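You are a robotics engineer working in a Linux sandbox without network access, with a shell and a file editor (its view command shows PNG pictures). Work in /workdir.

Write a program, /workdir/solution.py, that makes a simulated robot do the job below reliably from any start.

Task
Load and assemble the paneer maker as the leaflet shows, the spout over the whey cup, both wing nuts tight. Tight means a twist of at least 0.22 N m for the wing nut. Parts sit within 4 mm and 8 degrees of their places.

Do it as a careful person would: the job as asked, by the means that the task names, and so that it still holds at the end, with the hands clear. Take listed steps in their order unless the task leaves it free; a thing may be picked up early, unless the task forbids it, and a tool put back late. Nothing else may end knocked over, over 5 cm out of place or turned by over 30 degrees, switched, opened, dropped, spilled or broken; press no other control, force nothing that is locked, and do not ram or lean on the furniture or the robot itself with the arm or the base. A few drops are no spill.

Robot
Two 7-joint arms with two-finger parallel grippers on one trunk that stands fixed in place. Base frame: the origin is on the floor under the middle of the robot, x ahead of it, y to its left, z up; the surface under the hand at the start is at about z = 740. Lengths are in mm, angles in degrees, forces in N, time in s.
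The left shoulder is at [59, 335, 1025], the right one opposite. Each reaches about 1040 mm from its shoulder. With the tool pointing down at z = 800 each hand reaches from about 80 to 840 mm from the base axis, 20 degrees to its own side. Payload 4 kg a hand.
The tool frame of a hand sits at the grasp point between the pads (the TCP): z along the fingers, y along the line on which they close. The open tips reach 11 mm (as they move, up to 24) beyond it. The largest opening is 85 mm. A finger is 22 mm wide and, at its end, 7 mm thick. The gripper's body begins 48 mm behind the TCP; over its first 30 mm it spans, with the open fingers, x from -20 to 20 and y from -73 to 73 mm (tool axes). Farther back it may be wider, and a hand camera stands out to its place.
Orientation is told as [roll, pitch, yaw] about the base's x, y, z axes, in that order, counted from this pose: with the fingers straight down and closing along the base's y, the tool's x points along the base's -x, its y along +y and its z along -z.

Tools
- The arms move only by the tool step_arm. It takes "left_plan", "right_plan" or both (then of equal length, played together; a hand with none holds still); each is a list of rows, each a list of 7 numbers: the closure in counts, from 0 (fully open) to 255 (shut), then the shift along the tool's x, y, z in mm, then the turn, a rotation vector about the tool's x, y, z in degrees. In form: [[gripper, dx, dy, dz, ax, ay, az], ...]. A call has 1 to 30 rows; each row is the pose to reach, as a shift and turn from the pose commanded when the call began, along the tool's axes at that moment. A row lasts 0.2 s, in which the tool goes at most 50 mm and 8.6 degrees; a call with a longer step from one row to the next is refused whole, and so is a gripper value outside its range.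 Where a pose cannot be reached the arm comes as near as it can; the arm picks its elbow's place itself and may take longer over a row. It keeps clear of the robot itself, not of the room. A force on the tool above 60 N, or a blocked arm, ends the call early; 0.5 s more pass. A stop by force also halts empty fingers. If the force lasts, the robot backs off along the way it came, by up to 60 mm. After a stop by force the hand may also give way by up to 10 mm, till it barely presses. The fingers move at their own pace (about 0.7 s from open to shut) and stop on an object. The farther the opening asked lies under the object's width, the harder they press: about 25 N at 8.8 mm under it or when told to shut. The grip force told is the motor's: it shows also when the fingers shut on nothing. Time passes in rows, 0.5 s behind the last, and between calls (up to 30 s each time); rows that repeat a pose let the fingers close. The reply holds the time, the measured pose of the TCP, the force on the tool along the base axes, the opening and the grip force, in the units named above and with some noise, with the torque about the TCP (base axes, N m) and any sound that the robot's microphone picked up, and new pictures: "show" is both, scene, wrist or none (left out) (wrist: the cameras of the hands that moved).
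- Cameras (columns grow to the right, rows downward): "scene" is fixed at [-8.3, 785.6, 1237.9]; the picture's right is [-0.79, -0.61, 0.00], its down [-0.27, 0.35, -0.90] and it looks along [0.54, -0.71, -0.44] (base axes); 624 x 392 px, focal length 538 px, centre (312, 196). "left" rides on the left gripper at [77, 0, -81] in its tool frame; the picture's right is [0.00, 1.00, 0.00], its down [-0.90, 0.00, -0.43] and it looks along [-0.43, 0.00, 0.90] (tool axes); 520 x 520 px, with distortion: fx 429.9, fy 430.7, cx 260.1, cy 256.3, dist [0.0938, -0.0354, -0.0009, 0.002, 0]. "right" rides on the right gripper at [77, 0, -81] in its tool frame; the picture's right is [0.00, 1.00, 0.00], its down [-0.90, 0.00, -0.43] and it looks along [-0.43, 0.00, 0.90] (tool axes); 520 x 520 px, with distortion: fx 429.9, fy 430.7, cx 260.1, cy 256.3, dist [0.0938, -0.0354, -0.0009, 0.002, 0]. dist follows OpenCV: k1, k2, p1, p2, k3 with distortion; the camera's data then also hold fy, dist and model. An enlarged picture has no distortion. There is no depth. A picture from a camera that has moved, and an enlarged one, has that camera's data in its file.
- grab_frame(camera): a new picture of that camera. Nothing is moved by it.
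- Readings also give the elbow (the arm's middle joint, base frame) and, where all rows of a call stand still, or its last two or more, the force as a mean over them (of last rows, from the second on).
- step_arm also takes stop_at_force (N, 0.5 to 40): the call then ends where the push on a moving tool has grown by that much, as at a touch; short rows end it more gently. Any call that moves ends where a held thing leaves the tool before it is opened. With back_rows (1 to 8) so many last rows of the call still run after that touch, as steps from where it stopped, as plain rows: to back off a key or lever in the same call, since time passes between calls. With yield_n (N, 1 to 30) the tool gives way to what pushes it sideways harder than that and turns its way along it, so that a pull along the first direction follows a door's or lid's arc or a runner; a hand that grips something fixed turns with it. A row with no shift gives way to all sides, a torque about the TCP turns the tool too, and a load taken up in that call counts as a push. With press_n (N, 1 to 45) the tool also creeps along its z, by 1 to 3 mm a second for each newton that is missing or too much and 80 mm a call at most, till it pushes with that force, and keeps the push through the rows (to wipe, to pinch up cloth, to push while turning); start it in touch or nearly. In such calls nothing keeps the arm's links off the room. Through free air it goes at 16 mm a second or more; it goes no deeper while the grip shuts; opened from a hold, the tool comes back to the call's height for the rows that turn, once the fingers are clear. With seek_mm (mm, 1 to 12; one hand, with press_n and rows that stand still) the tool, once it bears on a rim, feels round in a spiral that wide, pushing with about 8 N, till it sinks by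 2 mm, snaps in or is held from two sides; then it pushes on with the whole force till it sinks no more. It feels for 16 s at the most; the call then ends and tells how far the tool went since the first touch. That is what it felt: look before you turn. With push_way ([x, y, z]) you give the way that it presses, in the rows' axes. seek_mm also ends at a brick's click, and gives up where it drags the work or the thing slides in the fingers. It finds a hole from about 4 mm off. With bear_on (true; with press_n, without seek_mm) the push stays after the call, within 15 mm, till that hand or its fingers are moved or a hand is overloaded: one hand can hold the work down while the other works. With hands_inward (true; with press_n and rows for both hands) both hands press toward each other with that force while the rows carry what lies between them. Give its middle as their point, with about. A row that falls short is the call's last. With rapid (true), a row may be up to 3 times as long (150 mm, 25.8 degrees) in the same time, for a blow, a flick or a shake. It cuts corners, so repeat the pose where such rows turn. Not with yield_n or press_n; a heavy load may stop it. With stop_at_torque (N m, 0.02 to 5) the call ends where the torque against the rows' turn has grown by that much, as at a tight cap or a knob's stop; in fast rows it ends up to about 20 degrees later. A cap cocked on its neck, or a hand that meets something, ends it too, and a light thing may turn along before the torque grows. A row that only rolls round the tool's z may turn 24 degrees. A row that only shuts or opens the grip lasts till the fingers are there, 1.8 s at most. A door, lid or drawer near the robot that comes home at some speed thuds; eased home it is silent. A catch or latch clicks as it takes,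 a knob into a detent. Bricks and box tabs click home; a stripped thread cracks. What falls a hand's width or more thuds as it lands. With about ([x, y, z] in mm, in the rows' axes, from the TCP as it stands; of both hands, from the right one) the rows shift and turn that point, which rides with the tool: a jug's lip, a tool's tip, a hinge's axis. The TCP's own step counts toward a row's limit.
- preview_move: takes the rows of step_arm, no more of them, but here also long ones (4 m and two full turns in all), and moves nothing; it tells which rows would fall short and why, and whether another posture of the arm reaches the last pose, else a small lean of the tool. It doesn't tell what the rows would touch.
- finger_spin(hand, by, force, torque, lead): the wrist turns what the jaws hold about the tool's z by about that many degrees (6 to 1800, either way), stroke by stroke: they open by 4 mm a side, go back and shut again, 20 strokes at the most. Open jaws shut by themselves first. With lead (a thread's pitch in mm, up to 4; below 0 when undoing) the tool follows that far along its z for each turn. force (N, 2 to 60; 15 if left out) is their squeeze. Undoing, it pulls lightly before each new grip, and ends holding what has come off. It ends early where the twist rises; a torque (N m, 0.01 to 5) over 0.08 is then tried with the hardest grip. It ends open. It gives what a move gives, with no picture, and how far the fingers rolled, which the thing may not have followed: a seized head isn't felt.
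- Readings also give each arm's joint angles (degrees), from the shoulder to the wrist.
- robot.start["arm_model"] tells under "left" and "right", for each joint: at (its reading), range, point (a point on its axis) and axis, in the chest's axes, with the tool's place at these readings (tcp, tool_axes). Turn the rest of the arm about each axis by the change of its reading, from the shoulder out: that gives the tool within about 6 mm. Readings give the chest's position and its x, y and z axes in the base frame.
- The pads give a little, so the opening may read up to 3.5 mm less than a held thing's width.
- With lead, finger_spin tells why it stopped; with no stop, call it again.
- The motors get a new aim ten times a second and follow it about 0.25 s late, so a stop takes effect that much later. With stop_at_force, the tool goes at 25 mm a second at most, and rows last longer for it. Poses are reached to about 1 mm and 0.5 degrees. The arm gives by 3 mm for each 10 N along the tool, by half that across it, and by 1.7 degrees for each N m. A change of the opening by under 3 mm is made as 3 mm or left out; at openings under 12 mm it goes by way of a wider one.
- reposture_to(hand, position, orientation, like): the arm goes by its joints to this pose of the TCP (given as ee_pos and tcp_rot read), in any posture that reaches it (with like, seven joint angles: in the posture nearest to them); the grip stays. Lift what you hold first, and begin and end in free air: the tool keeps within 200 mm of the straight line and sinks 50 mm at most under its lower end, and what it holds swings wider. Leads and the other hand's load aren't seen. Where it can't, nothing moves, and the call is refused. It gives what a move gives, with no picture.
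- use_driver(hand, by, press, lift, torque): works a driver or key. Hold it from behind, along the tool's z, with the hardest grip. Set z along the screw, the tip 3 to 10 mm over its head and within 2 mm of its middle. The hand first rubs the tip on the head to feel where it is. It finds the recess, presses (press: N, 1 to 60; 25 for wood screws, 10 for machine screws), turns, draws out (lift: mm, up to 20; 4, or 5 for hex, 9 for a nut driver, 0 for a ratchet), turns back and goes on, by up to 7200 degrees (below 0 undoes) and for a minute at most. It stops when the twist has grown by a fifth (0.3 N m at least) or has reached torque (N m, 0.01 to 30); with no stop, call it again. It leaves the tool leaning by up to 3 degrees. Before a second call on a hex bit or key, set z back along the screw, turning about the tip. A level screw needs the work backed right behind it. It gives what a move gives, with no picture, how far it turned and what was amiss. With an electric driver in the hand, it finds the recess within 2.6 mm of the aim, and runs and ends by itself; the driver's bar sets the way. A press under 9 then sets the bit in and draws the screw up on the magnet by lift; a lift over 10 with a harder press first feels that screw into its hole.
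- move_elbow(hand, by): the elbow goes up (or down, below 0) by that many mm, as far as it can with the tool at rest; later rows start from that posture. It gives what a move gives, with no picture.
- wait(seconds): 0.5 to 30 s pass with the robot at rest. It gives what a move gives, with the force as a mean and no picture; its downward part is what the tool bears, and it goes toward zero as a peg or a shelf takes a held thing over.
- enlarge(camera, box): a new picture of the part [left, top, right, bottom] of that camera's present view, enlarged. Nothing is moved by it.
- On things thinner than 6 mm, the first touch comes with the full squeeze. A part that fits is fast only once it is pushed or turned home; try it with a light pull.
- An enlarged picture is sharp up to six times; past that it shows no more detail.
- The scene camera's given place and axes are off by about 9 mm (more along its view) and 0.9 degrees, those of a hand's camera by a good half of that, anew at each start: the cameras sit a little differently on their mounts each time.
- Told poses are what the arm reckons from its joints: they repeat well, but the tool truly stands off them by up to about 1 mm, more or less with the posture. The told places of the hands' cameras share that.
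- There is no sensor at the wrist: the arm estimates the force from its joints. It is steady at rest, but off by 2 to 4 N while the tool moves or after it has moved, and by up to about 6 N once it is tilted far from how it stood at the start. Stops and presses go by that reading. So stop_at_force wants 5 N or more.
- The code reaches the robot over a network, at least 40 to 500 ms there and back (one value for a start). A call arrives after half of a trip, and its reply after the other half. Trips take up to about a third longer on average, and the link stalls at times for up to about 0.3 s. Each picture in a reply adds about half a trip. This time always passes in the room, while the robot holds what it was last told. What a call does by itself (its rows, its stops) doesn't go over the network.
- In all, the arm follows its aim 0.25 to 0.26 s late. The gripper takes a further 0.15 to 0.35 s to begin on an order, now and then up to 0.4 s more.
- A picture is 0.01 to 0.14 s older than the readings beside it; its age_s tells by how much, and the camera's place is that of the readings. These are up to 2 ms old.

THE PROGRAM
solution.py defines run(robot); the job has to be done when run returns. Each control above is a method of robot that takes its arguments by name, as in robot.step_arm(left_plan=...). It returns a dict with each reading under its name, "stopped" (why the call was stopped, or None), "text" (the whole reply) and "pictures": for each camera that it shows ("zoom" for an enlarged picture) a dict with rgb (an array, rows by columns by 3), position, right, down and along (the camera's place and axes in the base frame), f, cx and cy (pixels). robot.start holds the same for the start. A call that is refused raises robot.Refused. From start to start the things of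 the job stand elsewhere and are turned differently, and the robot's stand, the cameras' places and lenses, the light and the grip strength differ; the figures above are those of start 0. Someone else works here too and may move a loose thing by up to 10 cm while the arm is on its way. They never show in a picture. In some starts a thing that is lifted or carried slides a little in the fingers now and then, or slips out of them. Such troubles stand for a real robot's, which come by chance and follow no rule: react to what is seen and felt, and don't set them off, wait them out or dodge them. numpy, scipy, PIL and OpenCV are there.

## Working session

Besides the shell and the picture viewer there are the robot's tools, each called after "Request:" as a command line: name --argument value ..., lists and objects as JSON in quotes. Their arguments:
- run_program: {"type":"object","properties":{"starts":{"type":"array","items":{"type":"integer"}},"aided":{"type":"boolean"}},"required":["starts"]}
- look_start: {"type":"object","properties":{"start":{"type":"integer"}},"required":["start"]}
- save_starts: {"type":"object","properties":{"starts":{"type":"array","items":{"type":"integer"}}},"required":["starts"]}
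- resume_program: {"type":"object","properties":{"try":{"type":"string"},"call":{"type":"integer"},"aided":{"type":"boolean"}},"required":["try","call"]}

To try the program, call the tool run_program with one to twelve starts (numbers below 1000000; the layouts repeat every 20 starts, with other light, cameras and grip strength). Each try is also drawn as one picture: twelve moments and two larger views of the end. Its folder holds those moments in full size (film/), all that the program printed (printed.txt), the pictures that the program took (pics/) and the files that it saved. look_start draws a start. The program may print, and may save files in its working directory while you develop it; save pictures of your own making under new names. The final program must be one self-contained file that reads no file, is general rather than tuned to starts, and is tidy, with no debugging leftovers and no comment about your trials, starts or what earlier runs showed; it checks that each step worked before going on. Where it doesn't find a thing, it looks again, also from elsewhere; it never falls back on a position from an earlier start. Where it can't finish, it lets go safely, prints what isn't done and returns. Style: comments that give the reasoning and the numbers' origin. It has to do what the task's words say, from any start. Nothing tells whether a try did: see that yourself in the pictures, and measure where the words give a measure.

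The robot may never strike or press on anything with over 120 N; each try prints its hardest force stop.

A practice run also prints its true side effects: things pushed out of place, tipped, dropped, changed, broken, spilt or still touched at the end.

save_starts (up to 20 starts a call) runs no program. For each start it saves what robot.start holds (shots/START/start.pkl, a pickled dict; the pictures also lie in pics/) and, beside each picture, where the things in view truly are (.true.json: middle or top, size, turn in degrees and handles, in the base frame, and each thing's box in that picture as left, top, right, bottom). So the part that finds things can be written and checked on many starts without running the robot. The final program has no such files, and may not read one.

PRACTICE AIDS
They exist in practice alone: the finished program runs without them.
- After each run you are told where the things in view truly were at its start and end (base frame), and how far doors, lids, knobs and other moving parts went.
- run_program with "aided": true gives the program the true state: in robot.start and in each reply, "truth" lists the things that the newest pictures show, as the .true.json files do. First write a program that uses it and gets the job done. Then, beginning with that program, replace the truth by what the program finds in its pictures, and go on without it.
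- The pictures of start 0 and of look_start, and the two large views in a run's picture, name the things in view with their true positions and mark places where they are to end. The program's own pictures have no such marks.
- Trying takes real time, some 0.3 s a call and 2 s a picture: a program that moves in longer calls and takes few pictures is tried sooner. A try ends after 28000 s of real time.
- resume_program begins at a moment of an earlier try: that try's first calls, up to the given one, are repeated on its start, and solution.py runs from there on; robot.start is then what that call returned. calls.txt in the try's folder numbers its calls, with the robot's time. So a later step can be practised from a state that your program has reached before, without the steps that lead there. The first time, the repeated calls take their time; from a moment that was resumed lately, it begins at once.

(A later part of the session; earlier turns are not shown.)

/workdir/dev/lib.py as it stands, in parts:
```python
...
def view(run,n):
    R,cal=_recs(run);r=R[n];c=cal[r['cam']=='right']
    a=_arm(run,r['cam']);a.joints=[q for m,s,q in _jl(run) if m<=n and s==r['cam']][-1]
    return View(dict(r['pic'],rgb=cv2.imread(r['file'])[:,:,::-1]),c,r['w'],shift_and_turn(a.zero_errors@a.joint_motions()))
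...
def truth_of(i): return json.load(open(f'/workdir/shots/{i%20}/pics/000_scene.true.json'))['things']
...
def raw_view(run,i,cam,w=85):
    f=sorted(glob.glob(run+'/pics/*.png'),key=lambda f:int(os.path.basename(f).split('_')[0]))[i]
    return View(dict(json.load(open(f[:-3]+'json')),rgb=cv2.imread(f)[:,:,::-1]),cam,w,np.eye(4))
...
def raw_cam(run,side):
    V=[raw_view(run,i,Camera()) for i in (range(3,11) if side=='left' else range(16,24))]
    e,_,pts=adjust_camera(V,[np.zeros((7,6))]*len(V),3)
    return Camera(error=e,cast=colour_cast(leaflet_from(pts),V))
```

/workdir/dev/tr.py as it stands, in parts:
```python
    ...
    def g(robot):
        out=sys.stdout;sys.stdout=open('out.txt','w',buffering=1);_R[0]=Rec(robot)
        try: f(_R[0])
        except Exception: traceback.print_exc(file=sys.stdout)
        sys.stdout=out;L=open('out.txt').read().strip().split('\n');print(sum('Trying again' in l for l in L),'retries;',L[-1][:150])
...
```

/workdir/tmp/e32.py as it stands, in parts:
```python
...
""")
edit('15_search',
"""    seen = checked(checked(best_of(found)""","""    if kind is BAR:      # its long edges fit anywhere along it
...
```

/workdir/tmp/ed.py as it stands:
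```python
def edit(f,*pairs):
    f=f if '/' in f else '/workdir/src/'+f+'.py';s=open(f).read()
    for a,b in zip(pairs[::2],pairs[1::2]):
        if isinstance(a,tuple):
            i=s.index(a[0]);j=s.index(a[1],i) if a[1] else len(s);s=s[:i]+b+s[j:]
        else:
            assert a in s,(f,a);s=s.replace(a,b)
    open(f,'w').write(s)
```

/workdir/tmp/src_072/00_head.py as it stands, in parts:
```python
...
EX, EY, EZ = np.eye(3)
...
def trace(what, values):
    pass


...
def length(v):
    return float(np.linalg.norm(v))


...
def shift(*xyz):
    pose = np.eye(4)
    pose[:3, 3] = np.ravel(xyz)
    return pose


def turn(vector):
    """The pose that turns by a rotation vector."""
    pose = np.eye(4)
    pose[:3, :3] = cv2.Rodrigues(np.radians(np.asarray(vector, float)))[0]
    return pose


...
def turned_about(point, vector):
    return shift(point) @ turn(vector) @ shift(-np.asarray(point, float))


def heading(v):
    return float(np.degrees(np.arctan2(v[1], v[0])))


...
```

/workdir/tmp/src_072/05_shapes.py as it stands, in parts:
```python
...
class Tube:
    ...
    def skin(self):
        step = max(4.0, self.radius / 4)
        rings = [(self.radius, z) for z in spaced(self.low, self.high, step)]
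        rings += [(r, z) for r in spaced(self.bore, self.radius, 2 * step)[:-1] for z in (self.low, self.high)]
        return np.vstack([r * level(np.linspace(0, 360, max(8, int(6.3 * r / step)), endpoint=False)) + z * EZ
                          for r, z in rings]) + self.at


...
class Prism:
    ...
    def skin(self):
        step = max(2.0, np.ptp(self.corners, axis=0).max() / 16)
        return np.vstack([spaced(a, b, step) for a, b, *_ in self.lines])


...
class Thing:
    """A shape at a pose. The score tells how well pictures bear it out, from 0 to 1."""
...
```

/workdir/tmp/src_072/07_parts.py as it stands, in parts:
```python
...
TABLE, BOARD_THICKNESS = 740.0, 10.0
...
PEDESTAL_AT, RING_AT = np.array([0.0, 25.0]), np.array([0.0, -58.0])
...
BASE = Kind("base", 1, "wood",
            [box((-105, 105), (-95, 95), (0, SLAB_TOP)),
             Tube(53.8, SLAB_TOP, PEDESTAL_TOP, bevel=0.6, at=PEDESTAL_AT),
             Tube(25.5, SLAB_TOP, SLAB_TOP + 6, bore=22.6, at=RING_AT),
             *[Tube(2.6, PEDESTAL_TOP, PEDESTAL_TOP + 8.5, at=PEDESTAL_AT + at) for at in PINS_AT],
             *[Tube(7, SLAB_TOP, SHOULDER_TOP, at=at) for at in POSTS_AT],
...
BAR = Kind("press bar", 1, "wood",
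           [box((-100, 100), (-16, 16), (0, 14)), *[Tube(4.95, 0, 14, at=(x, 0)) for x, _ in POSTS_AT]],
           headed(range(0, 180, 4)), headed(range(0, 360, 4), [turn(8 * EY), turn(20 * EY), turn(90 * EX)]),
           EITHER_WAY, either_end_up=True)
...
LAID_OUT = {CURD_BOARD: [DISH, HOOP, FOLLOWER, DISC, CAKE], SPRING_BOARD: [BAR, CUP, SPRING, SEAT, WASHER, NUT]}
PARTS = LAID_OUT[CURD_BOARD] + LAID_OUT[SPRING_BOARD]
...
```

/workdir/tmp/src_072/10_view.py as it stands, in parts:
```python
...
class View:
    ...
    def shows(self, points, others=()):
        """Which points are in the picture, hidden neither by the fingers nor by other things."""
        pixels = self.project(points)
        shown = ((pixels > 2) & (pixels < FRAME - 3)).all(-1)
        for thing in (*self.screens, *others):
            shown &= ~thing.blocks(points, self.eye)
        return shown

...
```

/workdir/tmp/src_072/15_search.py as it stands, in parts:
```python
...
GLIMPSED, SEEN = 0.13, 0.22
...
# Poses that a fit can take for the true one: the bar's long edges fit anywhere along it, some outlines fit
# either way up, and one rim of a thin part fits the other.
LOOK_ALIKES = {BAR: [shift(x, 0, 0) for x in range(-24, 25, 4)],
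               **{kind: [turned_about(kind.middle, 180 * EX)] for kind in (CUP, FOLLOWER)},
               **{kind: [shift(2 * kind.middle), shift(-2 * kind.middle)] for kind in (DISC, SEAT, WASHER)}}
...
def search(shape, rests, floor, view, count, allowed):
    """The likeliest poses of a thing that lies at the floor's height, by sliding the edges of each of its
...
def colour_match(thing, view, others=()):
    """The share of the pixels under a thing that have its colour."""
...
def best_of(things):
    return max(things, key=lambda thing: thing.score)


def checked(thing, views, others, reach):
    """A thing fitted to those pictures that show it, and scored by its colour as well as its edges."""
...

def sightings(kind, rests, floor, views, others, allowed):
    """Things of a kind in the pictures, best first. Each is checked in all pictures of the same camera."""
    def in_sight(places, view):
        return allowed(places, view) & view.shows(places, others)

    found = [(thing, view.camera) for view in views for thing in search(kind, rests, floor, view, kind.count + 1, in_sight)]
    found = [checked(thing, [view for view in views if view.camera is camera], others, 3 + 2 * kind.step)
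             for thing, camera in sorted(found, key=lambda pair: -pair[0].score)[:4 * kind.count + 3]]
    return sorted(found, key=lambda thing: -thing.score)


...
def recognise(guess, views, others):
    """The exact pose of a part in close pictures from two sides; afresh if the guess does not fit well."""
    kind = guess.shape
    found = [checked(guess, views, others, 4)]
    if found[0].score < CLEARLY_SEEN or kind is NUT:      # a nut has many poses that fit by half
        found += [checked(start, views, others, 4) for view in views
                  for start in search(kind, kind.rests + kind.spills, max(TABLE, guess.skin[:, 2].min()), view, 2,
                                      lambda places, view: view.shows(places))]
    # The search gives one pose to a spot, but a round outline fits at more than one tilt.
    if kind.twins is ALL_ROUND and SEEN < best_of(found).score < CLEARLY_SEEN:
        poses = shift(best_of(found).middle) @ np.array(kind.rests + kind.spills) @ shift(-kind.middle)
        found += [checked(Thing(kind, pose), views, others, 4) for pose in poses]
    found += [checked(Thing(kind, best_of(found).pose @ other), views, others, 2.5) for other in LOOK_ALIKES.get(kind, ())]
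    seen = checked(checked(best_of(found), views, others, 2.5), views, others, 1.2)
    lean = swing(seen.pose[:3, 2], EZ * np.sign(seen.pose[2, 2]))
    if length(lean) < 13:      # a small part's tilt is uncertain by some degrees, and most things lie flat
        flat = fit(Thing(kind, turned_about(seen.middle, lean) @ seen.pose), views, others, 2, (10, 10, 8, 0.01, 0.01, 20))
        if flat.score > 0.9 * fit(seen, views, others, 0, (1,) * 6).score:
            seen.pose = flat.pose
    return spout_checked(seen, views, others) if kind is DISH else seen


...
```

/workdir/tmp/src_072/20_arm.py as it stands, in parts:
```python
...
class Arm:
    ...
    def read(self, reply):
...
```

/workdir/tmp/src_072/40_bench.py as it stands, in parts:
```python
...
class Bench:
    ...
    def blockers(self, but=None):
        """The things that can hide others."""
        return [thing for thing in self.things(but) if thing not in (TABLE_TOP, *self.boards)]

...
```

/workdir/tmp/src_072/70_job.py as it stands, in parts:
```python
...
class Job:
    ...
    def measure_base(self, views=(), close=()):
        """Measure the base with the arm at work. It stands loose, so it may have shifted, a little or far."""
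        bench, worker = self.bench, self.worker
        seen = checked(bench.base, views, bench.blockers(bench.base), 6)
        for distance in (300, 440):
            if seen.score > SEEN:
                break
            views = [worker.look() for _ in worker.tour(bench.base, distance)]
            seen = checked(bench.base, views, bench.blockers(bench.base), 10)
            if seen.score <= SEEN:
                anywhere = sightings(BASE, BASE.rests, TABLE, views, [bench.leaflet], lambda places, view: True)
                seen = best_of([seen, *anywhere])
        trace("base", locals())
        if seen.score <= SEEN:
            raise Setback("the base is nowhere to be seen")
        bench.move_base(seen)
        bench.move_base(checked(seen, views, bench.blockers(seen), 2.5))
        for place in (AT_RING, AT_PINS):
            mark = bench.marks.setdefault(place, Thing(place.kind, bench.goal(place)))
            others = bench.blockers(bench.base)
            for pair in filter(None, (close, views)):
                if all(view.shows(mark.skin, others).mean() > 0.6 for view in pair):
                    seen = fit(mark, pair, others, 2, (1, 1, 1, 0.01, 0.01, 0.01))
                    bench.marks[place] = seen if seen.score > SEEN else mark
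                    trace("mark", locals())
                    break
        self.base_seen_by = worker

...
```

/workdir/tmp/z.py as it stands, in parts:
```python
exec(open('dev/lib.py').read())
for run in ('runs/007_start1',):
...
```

View /workdir/tmp/m.png

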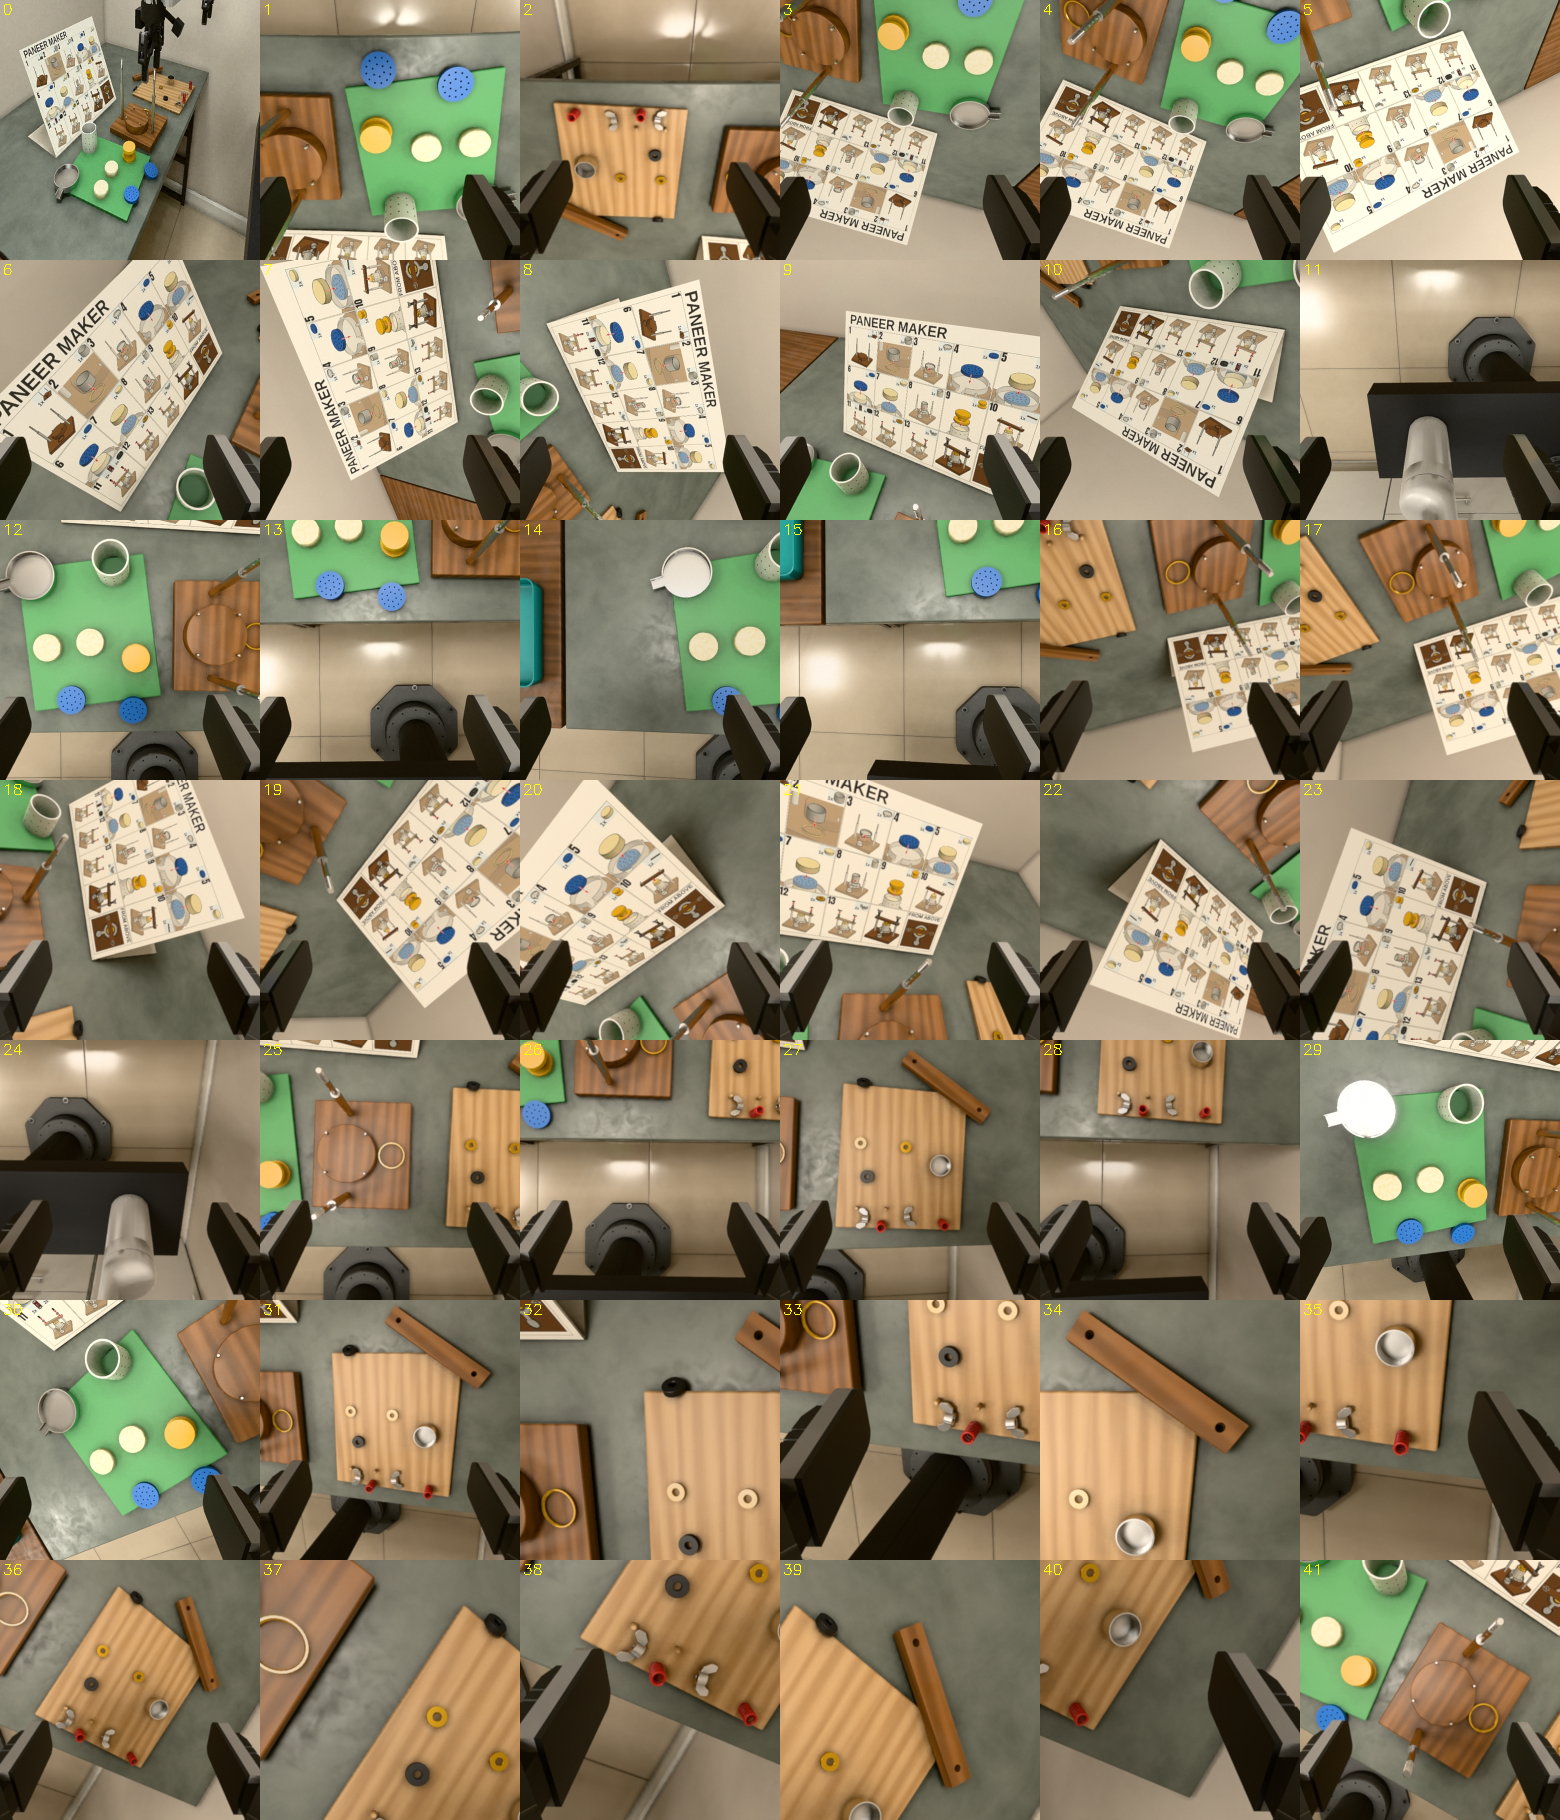

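```bash
cd /workdir && cat > tmp/b438.py <<'E'
exec(open('dev/lib.py').read())
run='runs/072_start438'
cams={s:raw_cam(run,s) for s in('left','right')}
V=[raw_view(run,i,cams['left']) for i in range(12,16)]+[raw_view(run,i,cams['right']) for i in range(25,29)]
def under_eye(places, view):
    away = np.array([np.linalg.norm(places - other.eye, axis=1) for other in V])
    return (away[V.index(view)] < away.min(0) + 12)
for k,v in enumerate(V):
    for t in search(BASE,BASE.rests,TABLE,v,2,lambda p,v:under_eye(p,v)&v.shows(p,[])):
        c=checked(t,[u for u in V if u.camera is v.camera],[],3+2*BASE.step)
        print(k,'%.2f'%t.score,t.pose[:2,3],'%.0f'%heading(t.pose[:,0]),'-> %.2f'%c.score,c.pose[:2,3],'%.1f'%heading(c.pose[:,0]))
true=Thing(BASE,shift(661,-63,740)@turn(-1*EZ))
flip=turned_about((*PEDESTAL_AT,0),180*EZ)
for name,W in(('left',V[:4]),('right',V[4:]),('tour',[raw_view(run,i,cams['right']) for i in(41,42)])):
    for t in(true,Thing(BASE,true.pose@flip),Thing(BASE,true.pose@turn(180*EZ))):
        print(name,['%.2f'%checked(t,W,[],r).score for r in(6,10,2.5)])
print(BASE.step)
E
python tmp/b438.py
```

```text
0 0.26 [666.32   0.76] 170 -> 0.34 [662.84 -14.34] 178.4
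0 0.21 [651.87 128.25] 180 -> 0.01 [650.45 129.  ] 178.7
1 0.20 [270.88  56.06] -90 -> 0.08 [267.95  49.29] -90.0
1 0.19 [362.42 156.12] 0 -> 0.04 [366.92 156.78] -0.2
2 0.16 [576.44 429.9 ] -90 -> 0.00 [569.76 435.37] -90.0
2 0.14 [591.84 516.35] 175 -> 0.01 [584.2  517.26] 175.1
3 0.18 [366.21 510.5 ] 180 -> 0.05 [367.63 503.81] -180.0
3 0.18 [306.58 296.64] -5 -> 0.04 [309.04 289.55] -0.2
4 0.40 [663.43 -60.32] 0 -> 0.33 [663.36 -63.85] -0.5
4 0.18 [ 653.32 -181.59] 170 -> 0.06 [ 651.71 -182.58] 171.7
5 0.20 [ 362.42 -187.73] -10 -> 0.01 [ 366.69 -192.29] -7.6
5 0.20 [262.1  -62.13] -95 -> 0.03 [258.56 -52.3 ] -97.0
6 0.19 [ 603.31 -335.26] -85 -> 0.08 [ 610.49 -341.87] -90.6
6 0.18 [ 581.12 -430.41] 90 -> 0.06 [ 569.14 -437.32] 90.0
7 0.20 [ 272.78 -241.84] 0 -> 0.04 [ 278.02 -237.57] 0.1
7 0.17 [ 323.32 -362.86] 180 -> 0.06 [ 307.34 -361.72] 180.0
left ['0.57', '0.57', '0.57']
left ['0.34', '0.34', '0.34']
left ['0.30', '0.30', '0.30']
right ['0.33', '0.33', '0.36']
right ['0.22', '0.22', '0.22']
right ['0.18', '0.18', '0.13']
tour ['0.52', '0.52', '0.52']
tour ['0.32', '0.32', '0.32']
tour ['0.19', '0.19', '0.19']
6.928803186941316
```

```bash
cd /workdir && python - <<'E'
exec(open('tmp/ed.py').read())
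edit('15_search','''# either way up, and one rim of a thin part fits the other.
LOOK_ALIKES = {BAR: [shift(x, 0, 0) for x in range(-24, 25, 4)],
''','''# either way up, one rim of a thin part fits the other, and the base's slab and pedestal each fit either way round.
LOOK_ALIKES = {BAR: [shift(x, 0, 0) for x in range(-24, 25, 4)],
               BASE: [turned_about(point, 180 * EZ) for point in (np.zeros(3), (*PEDESTAL_AT, 0))],
''')
edit('15_search','''def sightings(kind, rests, floor, views, others, allowed):
    """Things of a kind in the pictures, best first. Each is checked in all pictures of the same camera."""
    def in_sight(places, view):
        return allowed(places, view) & view.shows(places, others)

    found = [(thing, view.camera) for view in views for thing in search(kind, rests, floor, view, kind.count + 1, in_sight)]
    found = [checked(thing, [view for view in views if view.camera is camera], others, 3 + 2 * kind.step)
             for thing, camera in sorted(found, key=lambda pair: -pair[0].score)[:4 * kind.count + 3]]
    return sorted(found, key=lambda thing: -thing.score)
''','''def unmistaken(seen, views, others, reach):
    """A thing as it has been fitted, or one of its look-alikes if that fits the same pictures better."""
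    return best_of([seen, *(checked(Thing(seen.shape, seen.pose @ other), views, others, reach)
                            for other in LOOK_ALIKES.get(seen.shape, ()))])


def sightings(kind, rests, floor, views, others, allowed):
    """Things of a kind in the pictures, best first. Each is checked in all pictures of the same camera."""
    def in_sight(places, view):
        return allowed(places, view) & view.shows(places, others)

    def confirmed(thing, camera):      # a part's look-alikes can wait for the close look that it gets later
        own = [view for view in views if view.camera is camera]
        seen = checked(thing, own, others, 3 + 2 * kind.step)
        return seen if kind in PARTS else unmistaken(seen, own, others, 6)

    found = [(thing, view.camera) for view in views for thing in search(kind, rests, floor, view, kind.count + 1, in_sight)]
    found = [confirmed(*pair) for pair in sorted(found, key=lambda pair: -pair[0].score)[:4 * kind.count + 3]]
    return sorted(found, key=lambda thing: -thing.score)
''')
edit('15_search','''    found += [checked(Thing(kind, best_of(found).pose @ other), views, others, 2.5) for other in LOOK_ALIKES.get(kind, ())]
    seen = checked(checked(best_of(found), views, others, 2.5), views, others, 1.2)
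''','''    seen = unmistaken(best_of(found), views, others, 2.5)
    seen = checked(checked(seen, views, others, 2.5), views, others, 1.2)
''')
edit('70_job','''        trace("base", locals())
        if seen.score <= SEEN:
''','''        if not bench.fitted:      # the overview may have shown too little of it; the cup in its ring settles the matter
            seen = unmistaken(seen, views, bench.blockers(bench.base), 6)
        trace("base", locals())
        if seen.score <= SEEN:
''')
E
cat > tmp/fixt.py <<'E'
exec(open('dev/lib.py').read())
from multiprocessing import Pool
def one(run):
    n=int(run.split('start')[1])
    tr=[t for t in truth_of(n) if 'base' in t['name']][0]
    try: cams={s:raw_cam(run,s) for s in('left','right')}
    except Exception as e: return run+' cal '+repr(e)
    V=[raw_view(run,i,cams['left']) for i in range(12,16)]+[raw_view(run,i,cams['right']) for i in range(25,29)]
    def ue(pl):
        def under_eye(places, view):
            away = np.array([np.linalg.norm(places - other.eye, axis=1) for other in V])
            return (away[V.index(view)] < away.min(0) + 12)&pl(places)
        return under_eye
    F=sightings(BASE,BASE.rests,TABLE,V,[],ue(lambda p:True))
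    c=np.array(tr.get('middle',tr.get('centre')))[:2];h=tr.get('turn',tr.get('yaw'))
    ok=lambda t:length(t.pose[:2,3]-c)<8 and abs((heading(t.pose[:,0])-h+180)%360-180)<4
    out='%s base true %s false %.2f'%(run[5:],['%.2f'%t.score for t in F if ok(t)],max([t.score for t in F if not ok(t)],default=0))
    b=F[0];blk=[b]
    for K in LAID_OUT:
        pl=lambda p:np.abs(np.linalg.norm((p-b.middle)[...,:2],axis=-1)-310)<130
        G=[t for t in sightings(K,K.rests,TABLE,V,blk,ue(pl)) if pl(t.middle)]
        out+=' | %s %.2f next %.2f'%(K.name[:4],G[0].score,max([t.score for t in G if length(t.middle-G[0].middle)>8],default=0))
    W=[raw_view(run,i,cams['right']) for i in(41,42)]
    t=Thing(BASE,shift(*c,TABLE)@turn(h*EZ))
    out+=' | tour '+' '.join('%.2f'%checked(Thing(BASE,t.pose@o),W,[],6).score for o in [np.eye(4)]+LOOK_ALIKES[BASE])
    return out
print(truth_of(18)[0])
with Pool(4) as p:
    for r in p.imap(one,sorted(glob.glob('runs/07[012]_*'))): print(r,flush=True)
E
nproc; OMP_NUM_THREADS=1 timeout 560 python tmp/fixt.py
```

```text
2
{'name': 'paneer maker base', 'centre': [661.0, -63.0, 846.0], 'size': [210.0, 190.0, 212.0], 'yaw': -1.0, 'tilt': 0, 'foot_top_z': [740.0, 952.0], 'box': [261, 123, 404, 265]}
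070_start400 base true ['0.46', '0.30'] false 0.08 | curd 0.40 next 0.25 | spri 0.44 next 0.29 | tour 0.53 0.20 0.32
070_start401 base true ['0.49'] false 0.12 | curd 0.38 next 0.20 | spri 0.52 next 0.12 | tour 0.53 0.24 0.31
070_start406 base true ['0.52'] false 0.16 | curd 0.35 next 0.16 | spri 0.45 next 0.21 | tour 0.55 0.20 0.34
070_start407 base true ['0.49'] false 0.09 | curd 0.33 next 0.19 | spri 0.39 next 0.14 | tour 0.52 0.19 0.29
070_start410 base true ['0.56', '0.54'] false 0.11 | curd 0.43 next 0.17 | spri 0.46 next 0.22 | tour 0.54 0.22 0.32
070_start411 base true ['0.58', '0.51', '0.51'] false 0.14 | curd 0.35 next 0.27 | spri 0.43 next 0.23 | tour 0.63 0.24 0.34
070_start412 base true ['0.64'] false 0.10 | curd 0.37 next 0.15 | spri 0.49 next 0.14 | tour 0.57 0.24 0.32
070_start413 base true ['0.50', '0.50'] false 0.16 | curd 0.32 next 0.16 | spri 0.48 next 0.29 | tour 0.53 0.21 0.30
070_start414 base true ['0.55', '0.48'] false 0.10 | curd 0.40 next 0.14 | spri 0.50 next 0.45 | tour 0.49 0.17 0.28
070_start416 base true ['0.62', '0.43'] false 0.10 | curd 0.39 next 0.27 | spri 0.55 next 0.47 | tour 0.59 0.23 0.34
070_start417 base true ['0.55'] false 0.11 | curd 0.46 next 0.18 | spri 0.37 next 0.26 | tour 0.58 0.24 0.33
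070_start419 base true ['0.53'] false 0.17 | curd 0.30 next 0.11 | spri 0.38 next 0.24 | tour 0.51 0.19 0.29
071_start400 base true ['0.47', '0.30'] false 0.07 | curd 0.42 next 0.24 | spri 0.45 next 0.30 | tour 0.52 0.19 0.31
071_start406 base true ['0.55'] false 0.12 | curd 0.37 next 0.13 | spri 0.44 next 0.13 | tour 0.57 0.20 0.34
071_start407 base true ['0.45'] false 0.06 | curd 0.34 next 0.14 | spri 0.40 next 0.33 | tour 0.51 0.19 0.28
071_start412 base true ['0.65'] false 0.12 | curd 0.36 next 0.10 | spri 0.48 next 0.18 | tour 0.56 0.23 0.31
071_start413 base true ['0.46', '0.46'] false 0.14 | curd 0.33 next 0.16 | spri 0.41 next 0.28 | tour 0.50 0.19 0.29
071_start414 base true ['0.47'] false 0.10 | curd 0.41 next 0.15 | spri 0.50 next 0.45 | tour 0.49 0.17 0.27
072_start422 base true ['0.52'] false 0.12 | curd 0.36 next 0.22 | spri 0.36 next 0.26 | tour 0.51 0.19 0.31
072_start423 base true ['0.51'] false 0.12 | curd 0.31 next 0.11 | spri 0.41 next 0.10 | tour 0.49 0.18 0.28
072_start424 base true ['0.60'] false 0.12 | curd 0.41 next 0.06 | spri 0.44 next 0.18 | tour 0.58 0.20 0.35
072_start425 base true ['0.56', '0.56'] false 0.16 | curd 0.38 next 0.12 | spri 0.44 next 0.22 | tour 0.57 0.20 0.34
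072_start427 base true ['0.51'] false 0.10 | curd 0.32 next 0.18 | spri 0.42 next 0.31 | tour 0.51 0.21 0.29
072_start428 base true ['0.51', '0.49'] false 0.15 | curd 0.34 next 0.15 | spri 0.48 next 0.32 | tour 0.49 0.19 0.29
072_start429 base true ['0.63', '0.63'] false 0.11 | curd 0.45 next 0.25 | spri 0.39 next 0.21 | tour 0.54 0.21 0.33
072_start431 base true [] false 0.09 | curd 0.09 next 0.06 | spri 0.29 next 0.20 | tour 0.58 0.20 0.31
072_start432 base true ['0.60'] false 0.09 | curd 0.34 next 0.11 | spri 0.42 next 0.20 | tour 0.57 0.25 0.32
072_start435 base true ['0.50', '0.25'] false 0.09 | curd 0.44 next 0.27 | spri 0.44 next 0.22 | tour 0.55 0.20 0.32
072_start438 base true ['0.57', '0.33'] false 0.09 | curd 0.41 next 0.11 | spri 0.43 next 0.14 | tour 0.52 0.19 0.32
072_start439 base true ['0.57', '0.57'] false 0.08 | curd 0.34 next 0.11 | spri 0.43 next 0.24 | tour 0.58 0.23 0.33
```

```bash
cd /workdir && cat > tmp/fixt2.py <<'E'
exec(open('dev/lib.py').read())
from multiprocessing import Pool
def one(run):
    n=int(run.split('start')[1])
    tr=[t for t in truth_of(n) if 'base' in t['name']][0]
    cams={s:raw_cam(run,s) for s in('left','right')}
    V=[raw_view(run,i,cams['left']) for i in range(12,16)]+[raw_view(run,i,cams['right']) for i in range(25,29)]
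    def ue(pl):
        def under_eye(places, view):
            away = np.array([np.linalg.norm(places - other.eye, axis=1) for other in V])
            return (away[V.index(view)] < away.min(0) + 12)&pl(places)
        return under_eye
    b=Thing(BASE,shift(*tr['centre'][:2],TABLE)@turn(tr['yaw']*EZ));out=run+'\n'
    if n==431:
        out+=str([v.eye.round() for v in V])+'\n'
        for k,v in enumerate(V):
            for t in search(BASE,BASE.rests,TABLE,v,2,lambda p,v:ue(lambda p:True)(p,v)&v.shows(p,[])):
                out+='   %d %.2f %s %.0f\n'%(k,t.score,t.pose[:2,3],heading(t.pose[:,0]))
    for K in LAID_OUT:
        pl=lambda p:np.abs(np.linalg.norm((p-b.middle)[...,:2],axis=-1)-310)<130
        G=[t for t in sightings(K,K.rests,TABLE,V,[b],ue(pl)) if pl(t.middle)]
        for t in G[:3]: out+='  %s %.2f %s %.1f shown L %s R %s\n'%(K.name,t.score,t.pose[:2,3],heading(t.pose[:,0]),*[np.round([v.shows(t.skin[::3]).mean() for v in W],2) for W in(V[:4],V[4:])])
    return out
with Pool(2) as p:
    for r in p.imap(one,['runs/'+r for r in '070_start414 070_start416 071_start407 072_start428 070_start411 072_start431'.split()]): print(r,flush=True)
E
OMP_NUM_THREADS=1 timeout 560 python tmp/fixt2.py
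```

```text
runs/070_start414
  curd board 0.40 [568.26 328.21] -10.5 shown L [0.51 0.38 0.96 0.68] R [0. 0. 0. 0.]
  curd board 0.14 [515.97 321.26] -1.7 shown L [0.49 0.62 0.7  1.  ] R [0. 0. 0. 0.]
  curd board 0.14 [548.61 229.28] -11.6 shown L [0.85 0.81 0.62 0.49] R [0.19 0.34 0.   0.  ]
  spring board 0.50 [ 568.65 -261.01] -0.3 shown L [0.06 0.06 0.   0.  ] R [0.8  0.66 0.63 0.67]
  spring board 0.45 [ 514.28 -261.05] -0.1 shown L [0.05 0.08 0.   0.  ] R [0.68 0.82 0.49 0.8 ]
  spring board 0.31 [ 233.59 -165.04] 0.1 shown L [0.03 0.18 0.   0.  ] R [0.   0.35 0.   0.19]

runs/070_start416
  curd board 0.39 [577.8  360.02] -1.9 shown L [0.49 0.36 1.   0.68] R [0. 0. 0. 0.]
  curd board 0.27 [518.07 361.94] -1.1 shown L [0.36 0.53 0.81 1.  ] R [0. 0. 0. 0.]
  curd board 0.06 [655.49 253.38] -6.9 shown L [0.85 0.38 0.7  0.49] R [0.19 0.09 0.   0.  ]
  spring board 0.55 [ 568.58 -210.35] -0.1 shown L [0.14 0.37 0.   0.  ] R [0.92 0.81 0.35 0.44]
  spring board 0.55 [ 568.58 -210.35] -0.1 shown L [0.14 0.37 0.   0.  ] R [0.92 0.81 0.35 0.44]
  spring board 0.47 [ 514.15 -210.28] 0.1 shown L [0.11 0.43 0.   0.  ] R [0.75 1.   0.23 0.58]

runs/071_start407
  curd board 0.34 [630.94 399.43] 2.4 shown L [0.4  0.26 1.   0.57] R [0. 0. 0. 0.]
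  curd board 0.14 [783.65 400.58] -1.7 shown L [0.32 0.15 0.68 0.34] R [0. 0. 0. 0.]
  curd board 0.06 [545.08 427.2 ] 11.3 shown L [0.38 0.32 1.   0.83] R [0. 0. 0. 0.]
  spring board 0.40 [ 619.52 -208.93] -0.2 shown L [0.24 0.22 0.   0.  ] R [0.92 0.76 0.33 0.42]
  spring board 0.39 [ 619.52 -208.93] -0.2 shown L [0.24 0.22 0.   0.  ] R [0.92 0.76 0.33 0.42]
  spring board 0.33 [ 566.58 -208.76] -0.1 shown L [0.13 0.24 0.   0.  ] R [0.91 0.81 0.34 0.44]

runs/072_start428
  curd board 0.34 [476.48 331.83] -5.5 shown L [0.38 0.57 0.55 1.  ] R [0. 0. 0. 0.]
  curd board 0.14 [465.03 207.15] -4.9 shown L [0.51 1.   0.38 0.6 ] R [0.11 0.34 0.   0.  ]
  curd board 0.14 [308.72 227.02] -0.0 shown L [0.26 0.85 0.21 0.6 ] R [0.   0.17 0.   0.  ]
  spring board 0.48 [ 466.82 -261.54] -0.0 shown L [0.09 0.18 0.   0.  ] R [0.25 0.8  0.28 0.89]
  spring board 0.32 [ 340.51 -262.26] -0.1 shown L [0.03 0.14 0.   0.  ] R [0.15 0.78 0.14 0.72]
  spring board 0.22 [ 468.39 -222.79] -0.8 shown L [0.08 0.3  0.   0.  ] R [0.32 0.97 0.23 0.58]

runs/070_start411
  curd board 0.35 [516.76 276.93] -1.9 shown L [0.55 0.66 0.7  1.  ] R [0.11 0.17 0.   0.  ]
  curd board 0.35 [516.77 276.93] -1.9 shown L [0.55 0.66 0.7  1.  ] R [0.11 0.17 0.   0.  ]
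  curd board 0.27 [337.73 283.  ] -0.4 shown L [0.21 0.6  0.28 0.83] R [0. 0. 0. 0.]
  spring board 0.43 [ 516.68 -310.53] -0.1 shown L [0. 0. 0. 0.] R [0.7  0.77 0.85 0.97]
  spring board 0.42 [ 516.69 -310.61] -0.1 shown L [0. 0. 0. 0.] R [0.7  0.77 0.85 0.97]
  spring board 0.23 [ 308.05 -310.52] -0.2 shown L [0. 0. 0. 0.] R [0.13 0.75 0.18 0.92]

runs/072_start431
[array([ 634.,  118., 1202.]), array([ 413.,  118., 1202.]), array([ 634.,  323., 1199.]), array([ 414.,  323., 1199.]), array([ 423., -120., 1185.]), array([ 642., -326., 1182.]), array([ 422., -326., 1182.]), array([ 671.,  278., 1159.])]
   0 0.21 [822.45 -11.22] 90
   0 0.20 [586.06 121.74] -10
   1 0.21 [269.38  83.58] 175
   1 0.21 [422.49 177.73] -30
   2 0.14 [559.23 581.84] 120
   3 0.20 [271.08 319.5 ] 5
   3 0.17 [433.96 473.99] 0
   4 0.25 [527.88 -29.74] -130
   4 0.20 [296.38 -82.2 ] 75
   5 0.20 [ 560.02 -324.62] -175
   5 0.14 [ 577.99 -444.83] 130
   6 0.27 [ 483.11 -324.85] 180
   6 0.18 [ 288.25 -313.7 ] 95
   7 0.20 [540.7  202.31] 75
   7 0.19 [579.01 137.75] 155
  curd board 0.26 [336.82 282.  ] -0.5 shown L [0.19 0.6  0.32 0.87] R [0. 0. 0. 1.]
  curd board 0.24 [487.72 275.71] 0.2 shown L [0.4  0.64 0.62 0.98] R [0. 0. 0. 1.]
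  curd board 0.16 [464.26 277.74] -2.2 shown L [0.43 0.6  0.57 0.94] R [0. 0. 0. 1.]
  spring board 0.43 [ 515.25 -310.89] 0.2 shown L [0. 0. 0. 0.] R [0.77 0.76 1.   0.  ]
  spring board 0.42 [ 515.25 -310.82] 0.3 shown L [0. 0. 0. 0.] R [0.77 0.76 1.   0.  ]
  spring board 0.21 [ 339.05 -313.35] 0.7 shown L [0. 0. 0. 0.] R [0.73 0.16 0.92 0.  ]
```

```bash
cd /workdir && cat > tmp/fixt3.py <<'E'
exec(open('dev/lib.py').read())
from multiprocessing import Pool
def one(run):
    n=int(run.split('start')[1])
    tr=[t for t in truth_of(n) if 'base' in t['name']][0]
    cams={s:raw_cam(run,s) for s in('left','right')}
    A=[raw_view(run,i,cams['left']) for i in range(12,16)];B=[raw_view(run,i,cams['right']) for i in range(25,29)];V=A+B
    def ue(pl):
        def under_eye(places, view):
            away = np.array([np.linalg.norm(places - other.eye, axis=1) for other in V])
            return (away[V.index(view)] < away.min(0) + 12)&pl(places)
        return under_eye
    b=Thing(BASE,shift(*tr['centre'][:2],TABLE)@turn(tr['yaw']*EZ));out=run[5:]
    for K,W,S in zip(LAID_OUT,(A,B),([raw_view(run,i,cams['left']) for i in(29,30)],[raw_view(run,i,cams['right']) for i in(31,36)])):
        pl=lambda p:np.abs(np.linalg.norm((p-b.middle)[...,:2],axis=-1)-310)<130
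        G=[t for t in sightings(K,K.rests,TABLE,V,[b],ue(pl)) if pl(t.middle)]
        t=G[0];f=checked(Thing(K,t.pose@shift(-55,0,0)),W,[b],12)
        oth=[g for g in G if length(g.middle-t.middle)>8][:1]
        def sh(t):
            u=[v for v in W if v.shows(t.skin[::3]).mean()>.15] or W
            w=[v.shows(t.skin[::3]).mean() for v in u];c=[colour_match(t,v,[b]) for v in u]
            return '%.2f/%.2f/%.2f'%(t.score,np.average(c,0,np.array(w)+1e-3),c[np.argmax(w)])
        out+=' | '+' '.join(sh(x) for x in[t,f]+oth)+' S %.2f %.2f'%(checked(t,S,[b],6).score,checked(f,S,[b],6).score)
    return out
with Pool(2) as p:
    for r in p.imap(one,[r for r in sorted(glob.glob('runs/07[02]_*')) if '431' not in r]): print(r,flush=True)
E
OMP_NUM_THREADS=1 timeout 560 python tmp/fixt3.py
```

```text
070_start400 | 0.40/0.76/0.77 0.17/0.68/0.65 0.25/0.50/0.43 S 0.45 0.21 | 0.44/0.96/0.93 0.24/0.86/0.84 0.29/0.77/0.77 S 0.44 0.25
070_start401 | 0.38/0.80/0.81 0.16/0.74/0.70 0.20/0.52/0.43 S 0.41 0.21 | 0.52/0.93/0.95 0.35/0.84/0.80 0.13/0.70/0.68 S 0.45 0.27
070_start406 | 0.35/0.85/0.85 0.21/0.71/0.72 0.16/0.73/0.77 S 0.32 0.16 | 0.45/0.97/0.95 0.25/0.75/0.74 0.21/0.34/0.34 S 0.40 0.23
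070_start407 | 0.33/0.80/0.84 0.21/0.59/0.63 0.20/0.44/0.51 S 0.32 0.16 | 0.39/0.92/0.92 0.35/0.75/0.77 0.14/0.57/0.53 S 0.32 0.23
070_start410 | 0.43/0.78/0.76 0.15/0.69/0.70 0.17/0.66/0.67 S 0.33 0.13 | 0.46/0.96/0.94 0.32/0.79/0.76 0.22/0.32/0.32 S 0.47 0.27
070_start411 | 0.35/0.80/0.79 0.18/0.74/0.67 0.27/0.46/0.33 S 0.46 0.26 | 0.43/0.94/0.90 0.31/0.80/0.72 0.23/0.69/0.64 S 0.40 0.22
070_start412 | 0.37/0.85/0.83 0.19/0.64/0.67 0.15/0.74/0.70 S 0.35 0.15 | 0.49/0.97/0.94 0.33/0.78/0.73 0.14/0.33/0.33 S 0.43 0.28
070_start413 | 0.32/0.76/0.75 0.16/0.58/0.58 0.16/0.59/0.58 S 0.40 0.13 | 0.48/0.95/0.91 0.29/0.78/0.73 0.29/0.78/0.73 S 0.39 0.25
070_start414 | 0.40/0.80/0.81 0.14/0.67/0.67 0.14/0.62/0.63 S 0.53 0.18 | 0.50/0.95/0.98 0.44/0.83/0.81 0.45/0.83/0.81 S 0.39 0.22
070_start416 | 0.39/0.87/0.84 0.27/0.72/0.68 0.27/0.72/0.68 S 0.32 0.22 | 0.55/0.93/0.95 0.47/0.78/0.77 0.47/0.78/0.77 S 0.46 0.19
070_start417 | 0.46/0.79/0.75 0.08/0.65/0.64 0.18/0.71/0.64 S 0.43 0.14 | 0.37/0.94/0.92 0.29/0.81/0.75 0.26/0.64/0.60 S 0.40 0.19
070_start419 | 0.30/0.82/0.82 0.11/0.74/0.68 0.11/0.68/0.63 S 0.44 0.20 | 0.38/0.96/0.94 0.27/0.83/0.77 0.24/0.63/0.57 S 0.38 0.20
072_start422 | 0.36/0.76/0.76 0.28/0.70/0.65 0.22/0.45/0.33 S 0.41 0.24 | 0.36/0.97/0.96 0.27/0.84/0.78 0.26/0.46/0.44 S 0.35 0.21
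072_start423 | 0.31/0.80/0.77 0.35/0.67/0.67 0.10/0.65/0.64 S 0.29 0.21 | 0.41/0.94/0.93 0.30/0.77/0.77 0.10/0.30/0.31 S 0.41 0.26
072_start424 | 0.41/0.85/0.83 0.10/0.69/0.71 0.06/0.36/0.42 S 0.40 0.18 | 0.44/0.88/0.91 0.33/0.69/0.76 0.18/0.00/0.00 S 0.41 0.32
072_start425 | 0.38/0.85/0.85 0.26/0.78/0.71 0.12/0.71/0.65 S 0.48 0.25 | 0.44/0.95/0.92 0.25/0.82/0.74 0.22/0.63/0.57 S 0.48 0.25
072_start427 | 0.32/0.79/0.84 0.24/0.60/0.63 0.19/0.55/0.50 S 0.30 0.19 | 0.42/0.91/0.92 0.31/0.74/0.77 0.31/0.74/0.77 S 0.34 0.28
072_start428 | 0.34/0.82/0.82 0.11/0.76/0.68 0.14/0.47/0.41 S 0.30 0.14 | 0.48/0.93/0.91 0.19/0.82/0.81 0.32/0.75/0.76 S 0.42 0.18
072_start429 | 0.45/0.82/0.81 0.30/0.72/0.66 0.25/0.45/0.32 S 0.44 0.29 | 0.39/0.97/0.96 0.32/0.84/0.78 0.21/0.67/0.59 S 0.42 0.26
072_start432 | 0.34/0.83/0.82 0.15/0.64/0.67 0.11/0.69/0.63 S 0.34 0.15 | 0.42/0.97/0.93 0.30/0.78/0.79 0.20/0.38/0.38 S 0.45 0.27
072_start435 | 0.44/0.77/0.77 0.27/0.67/0.63 0.27/0.67/0.63 S 0.41 0.19 | 0.44/0.96/0.94 0.22/0.79/0.77 0.22/0.79/0.77 S 0.37 0.16
072_start438 | 0.41/0.76/0.77 0.21/0.61/0.64 0.11/0.40/0.38 S 0.43 0.20 | 0.43/0.95/0.95 0.24/0.78/0.81 0.14/0.42/0.40 S 0.45 0.28
072_start439 | 0.34/0.81/0.80 0.12/0.73/0.68 0.11/0.37/0.19 S 0.32 0.13 | 0.43/0.95/0.92 0.27/0.82/0.75 0.24/0.63/0.56 S 0.44 0.24
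```

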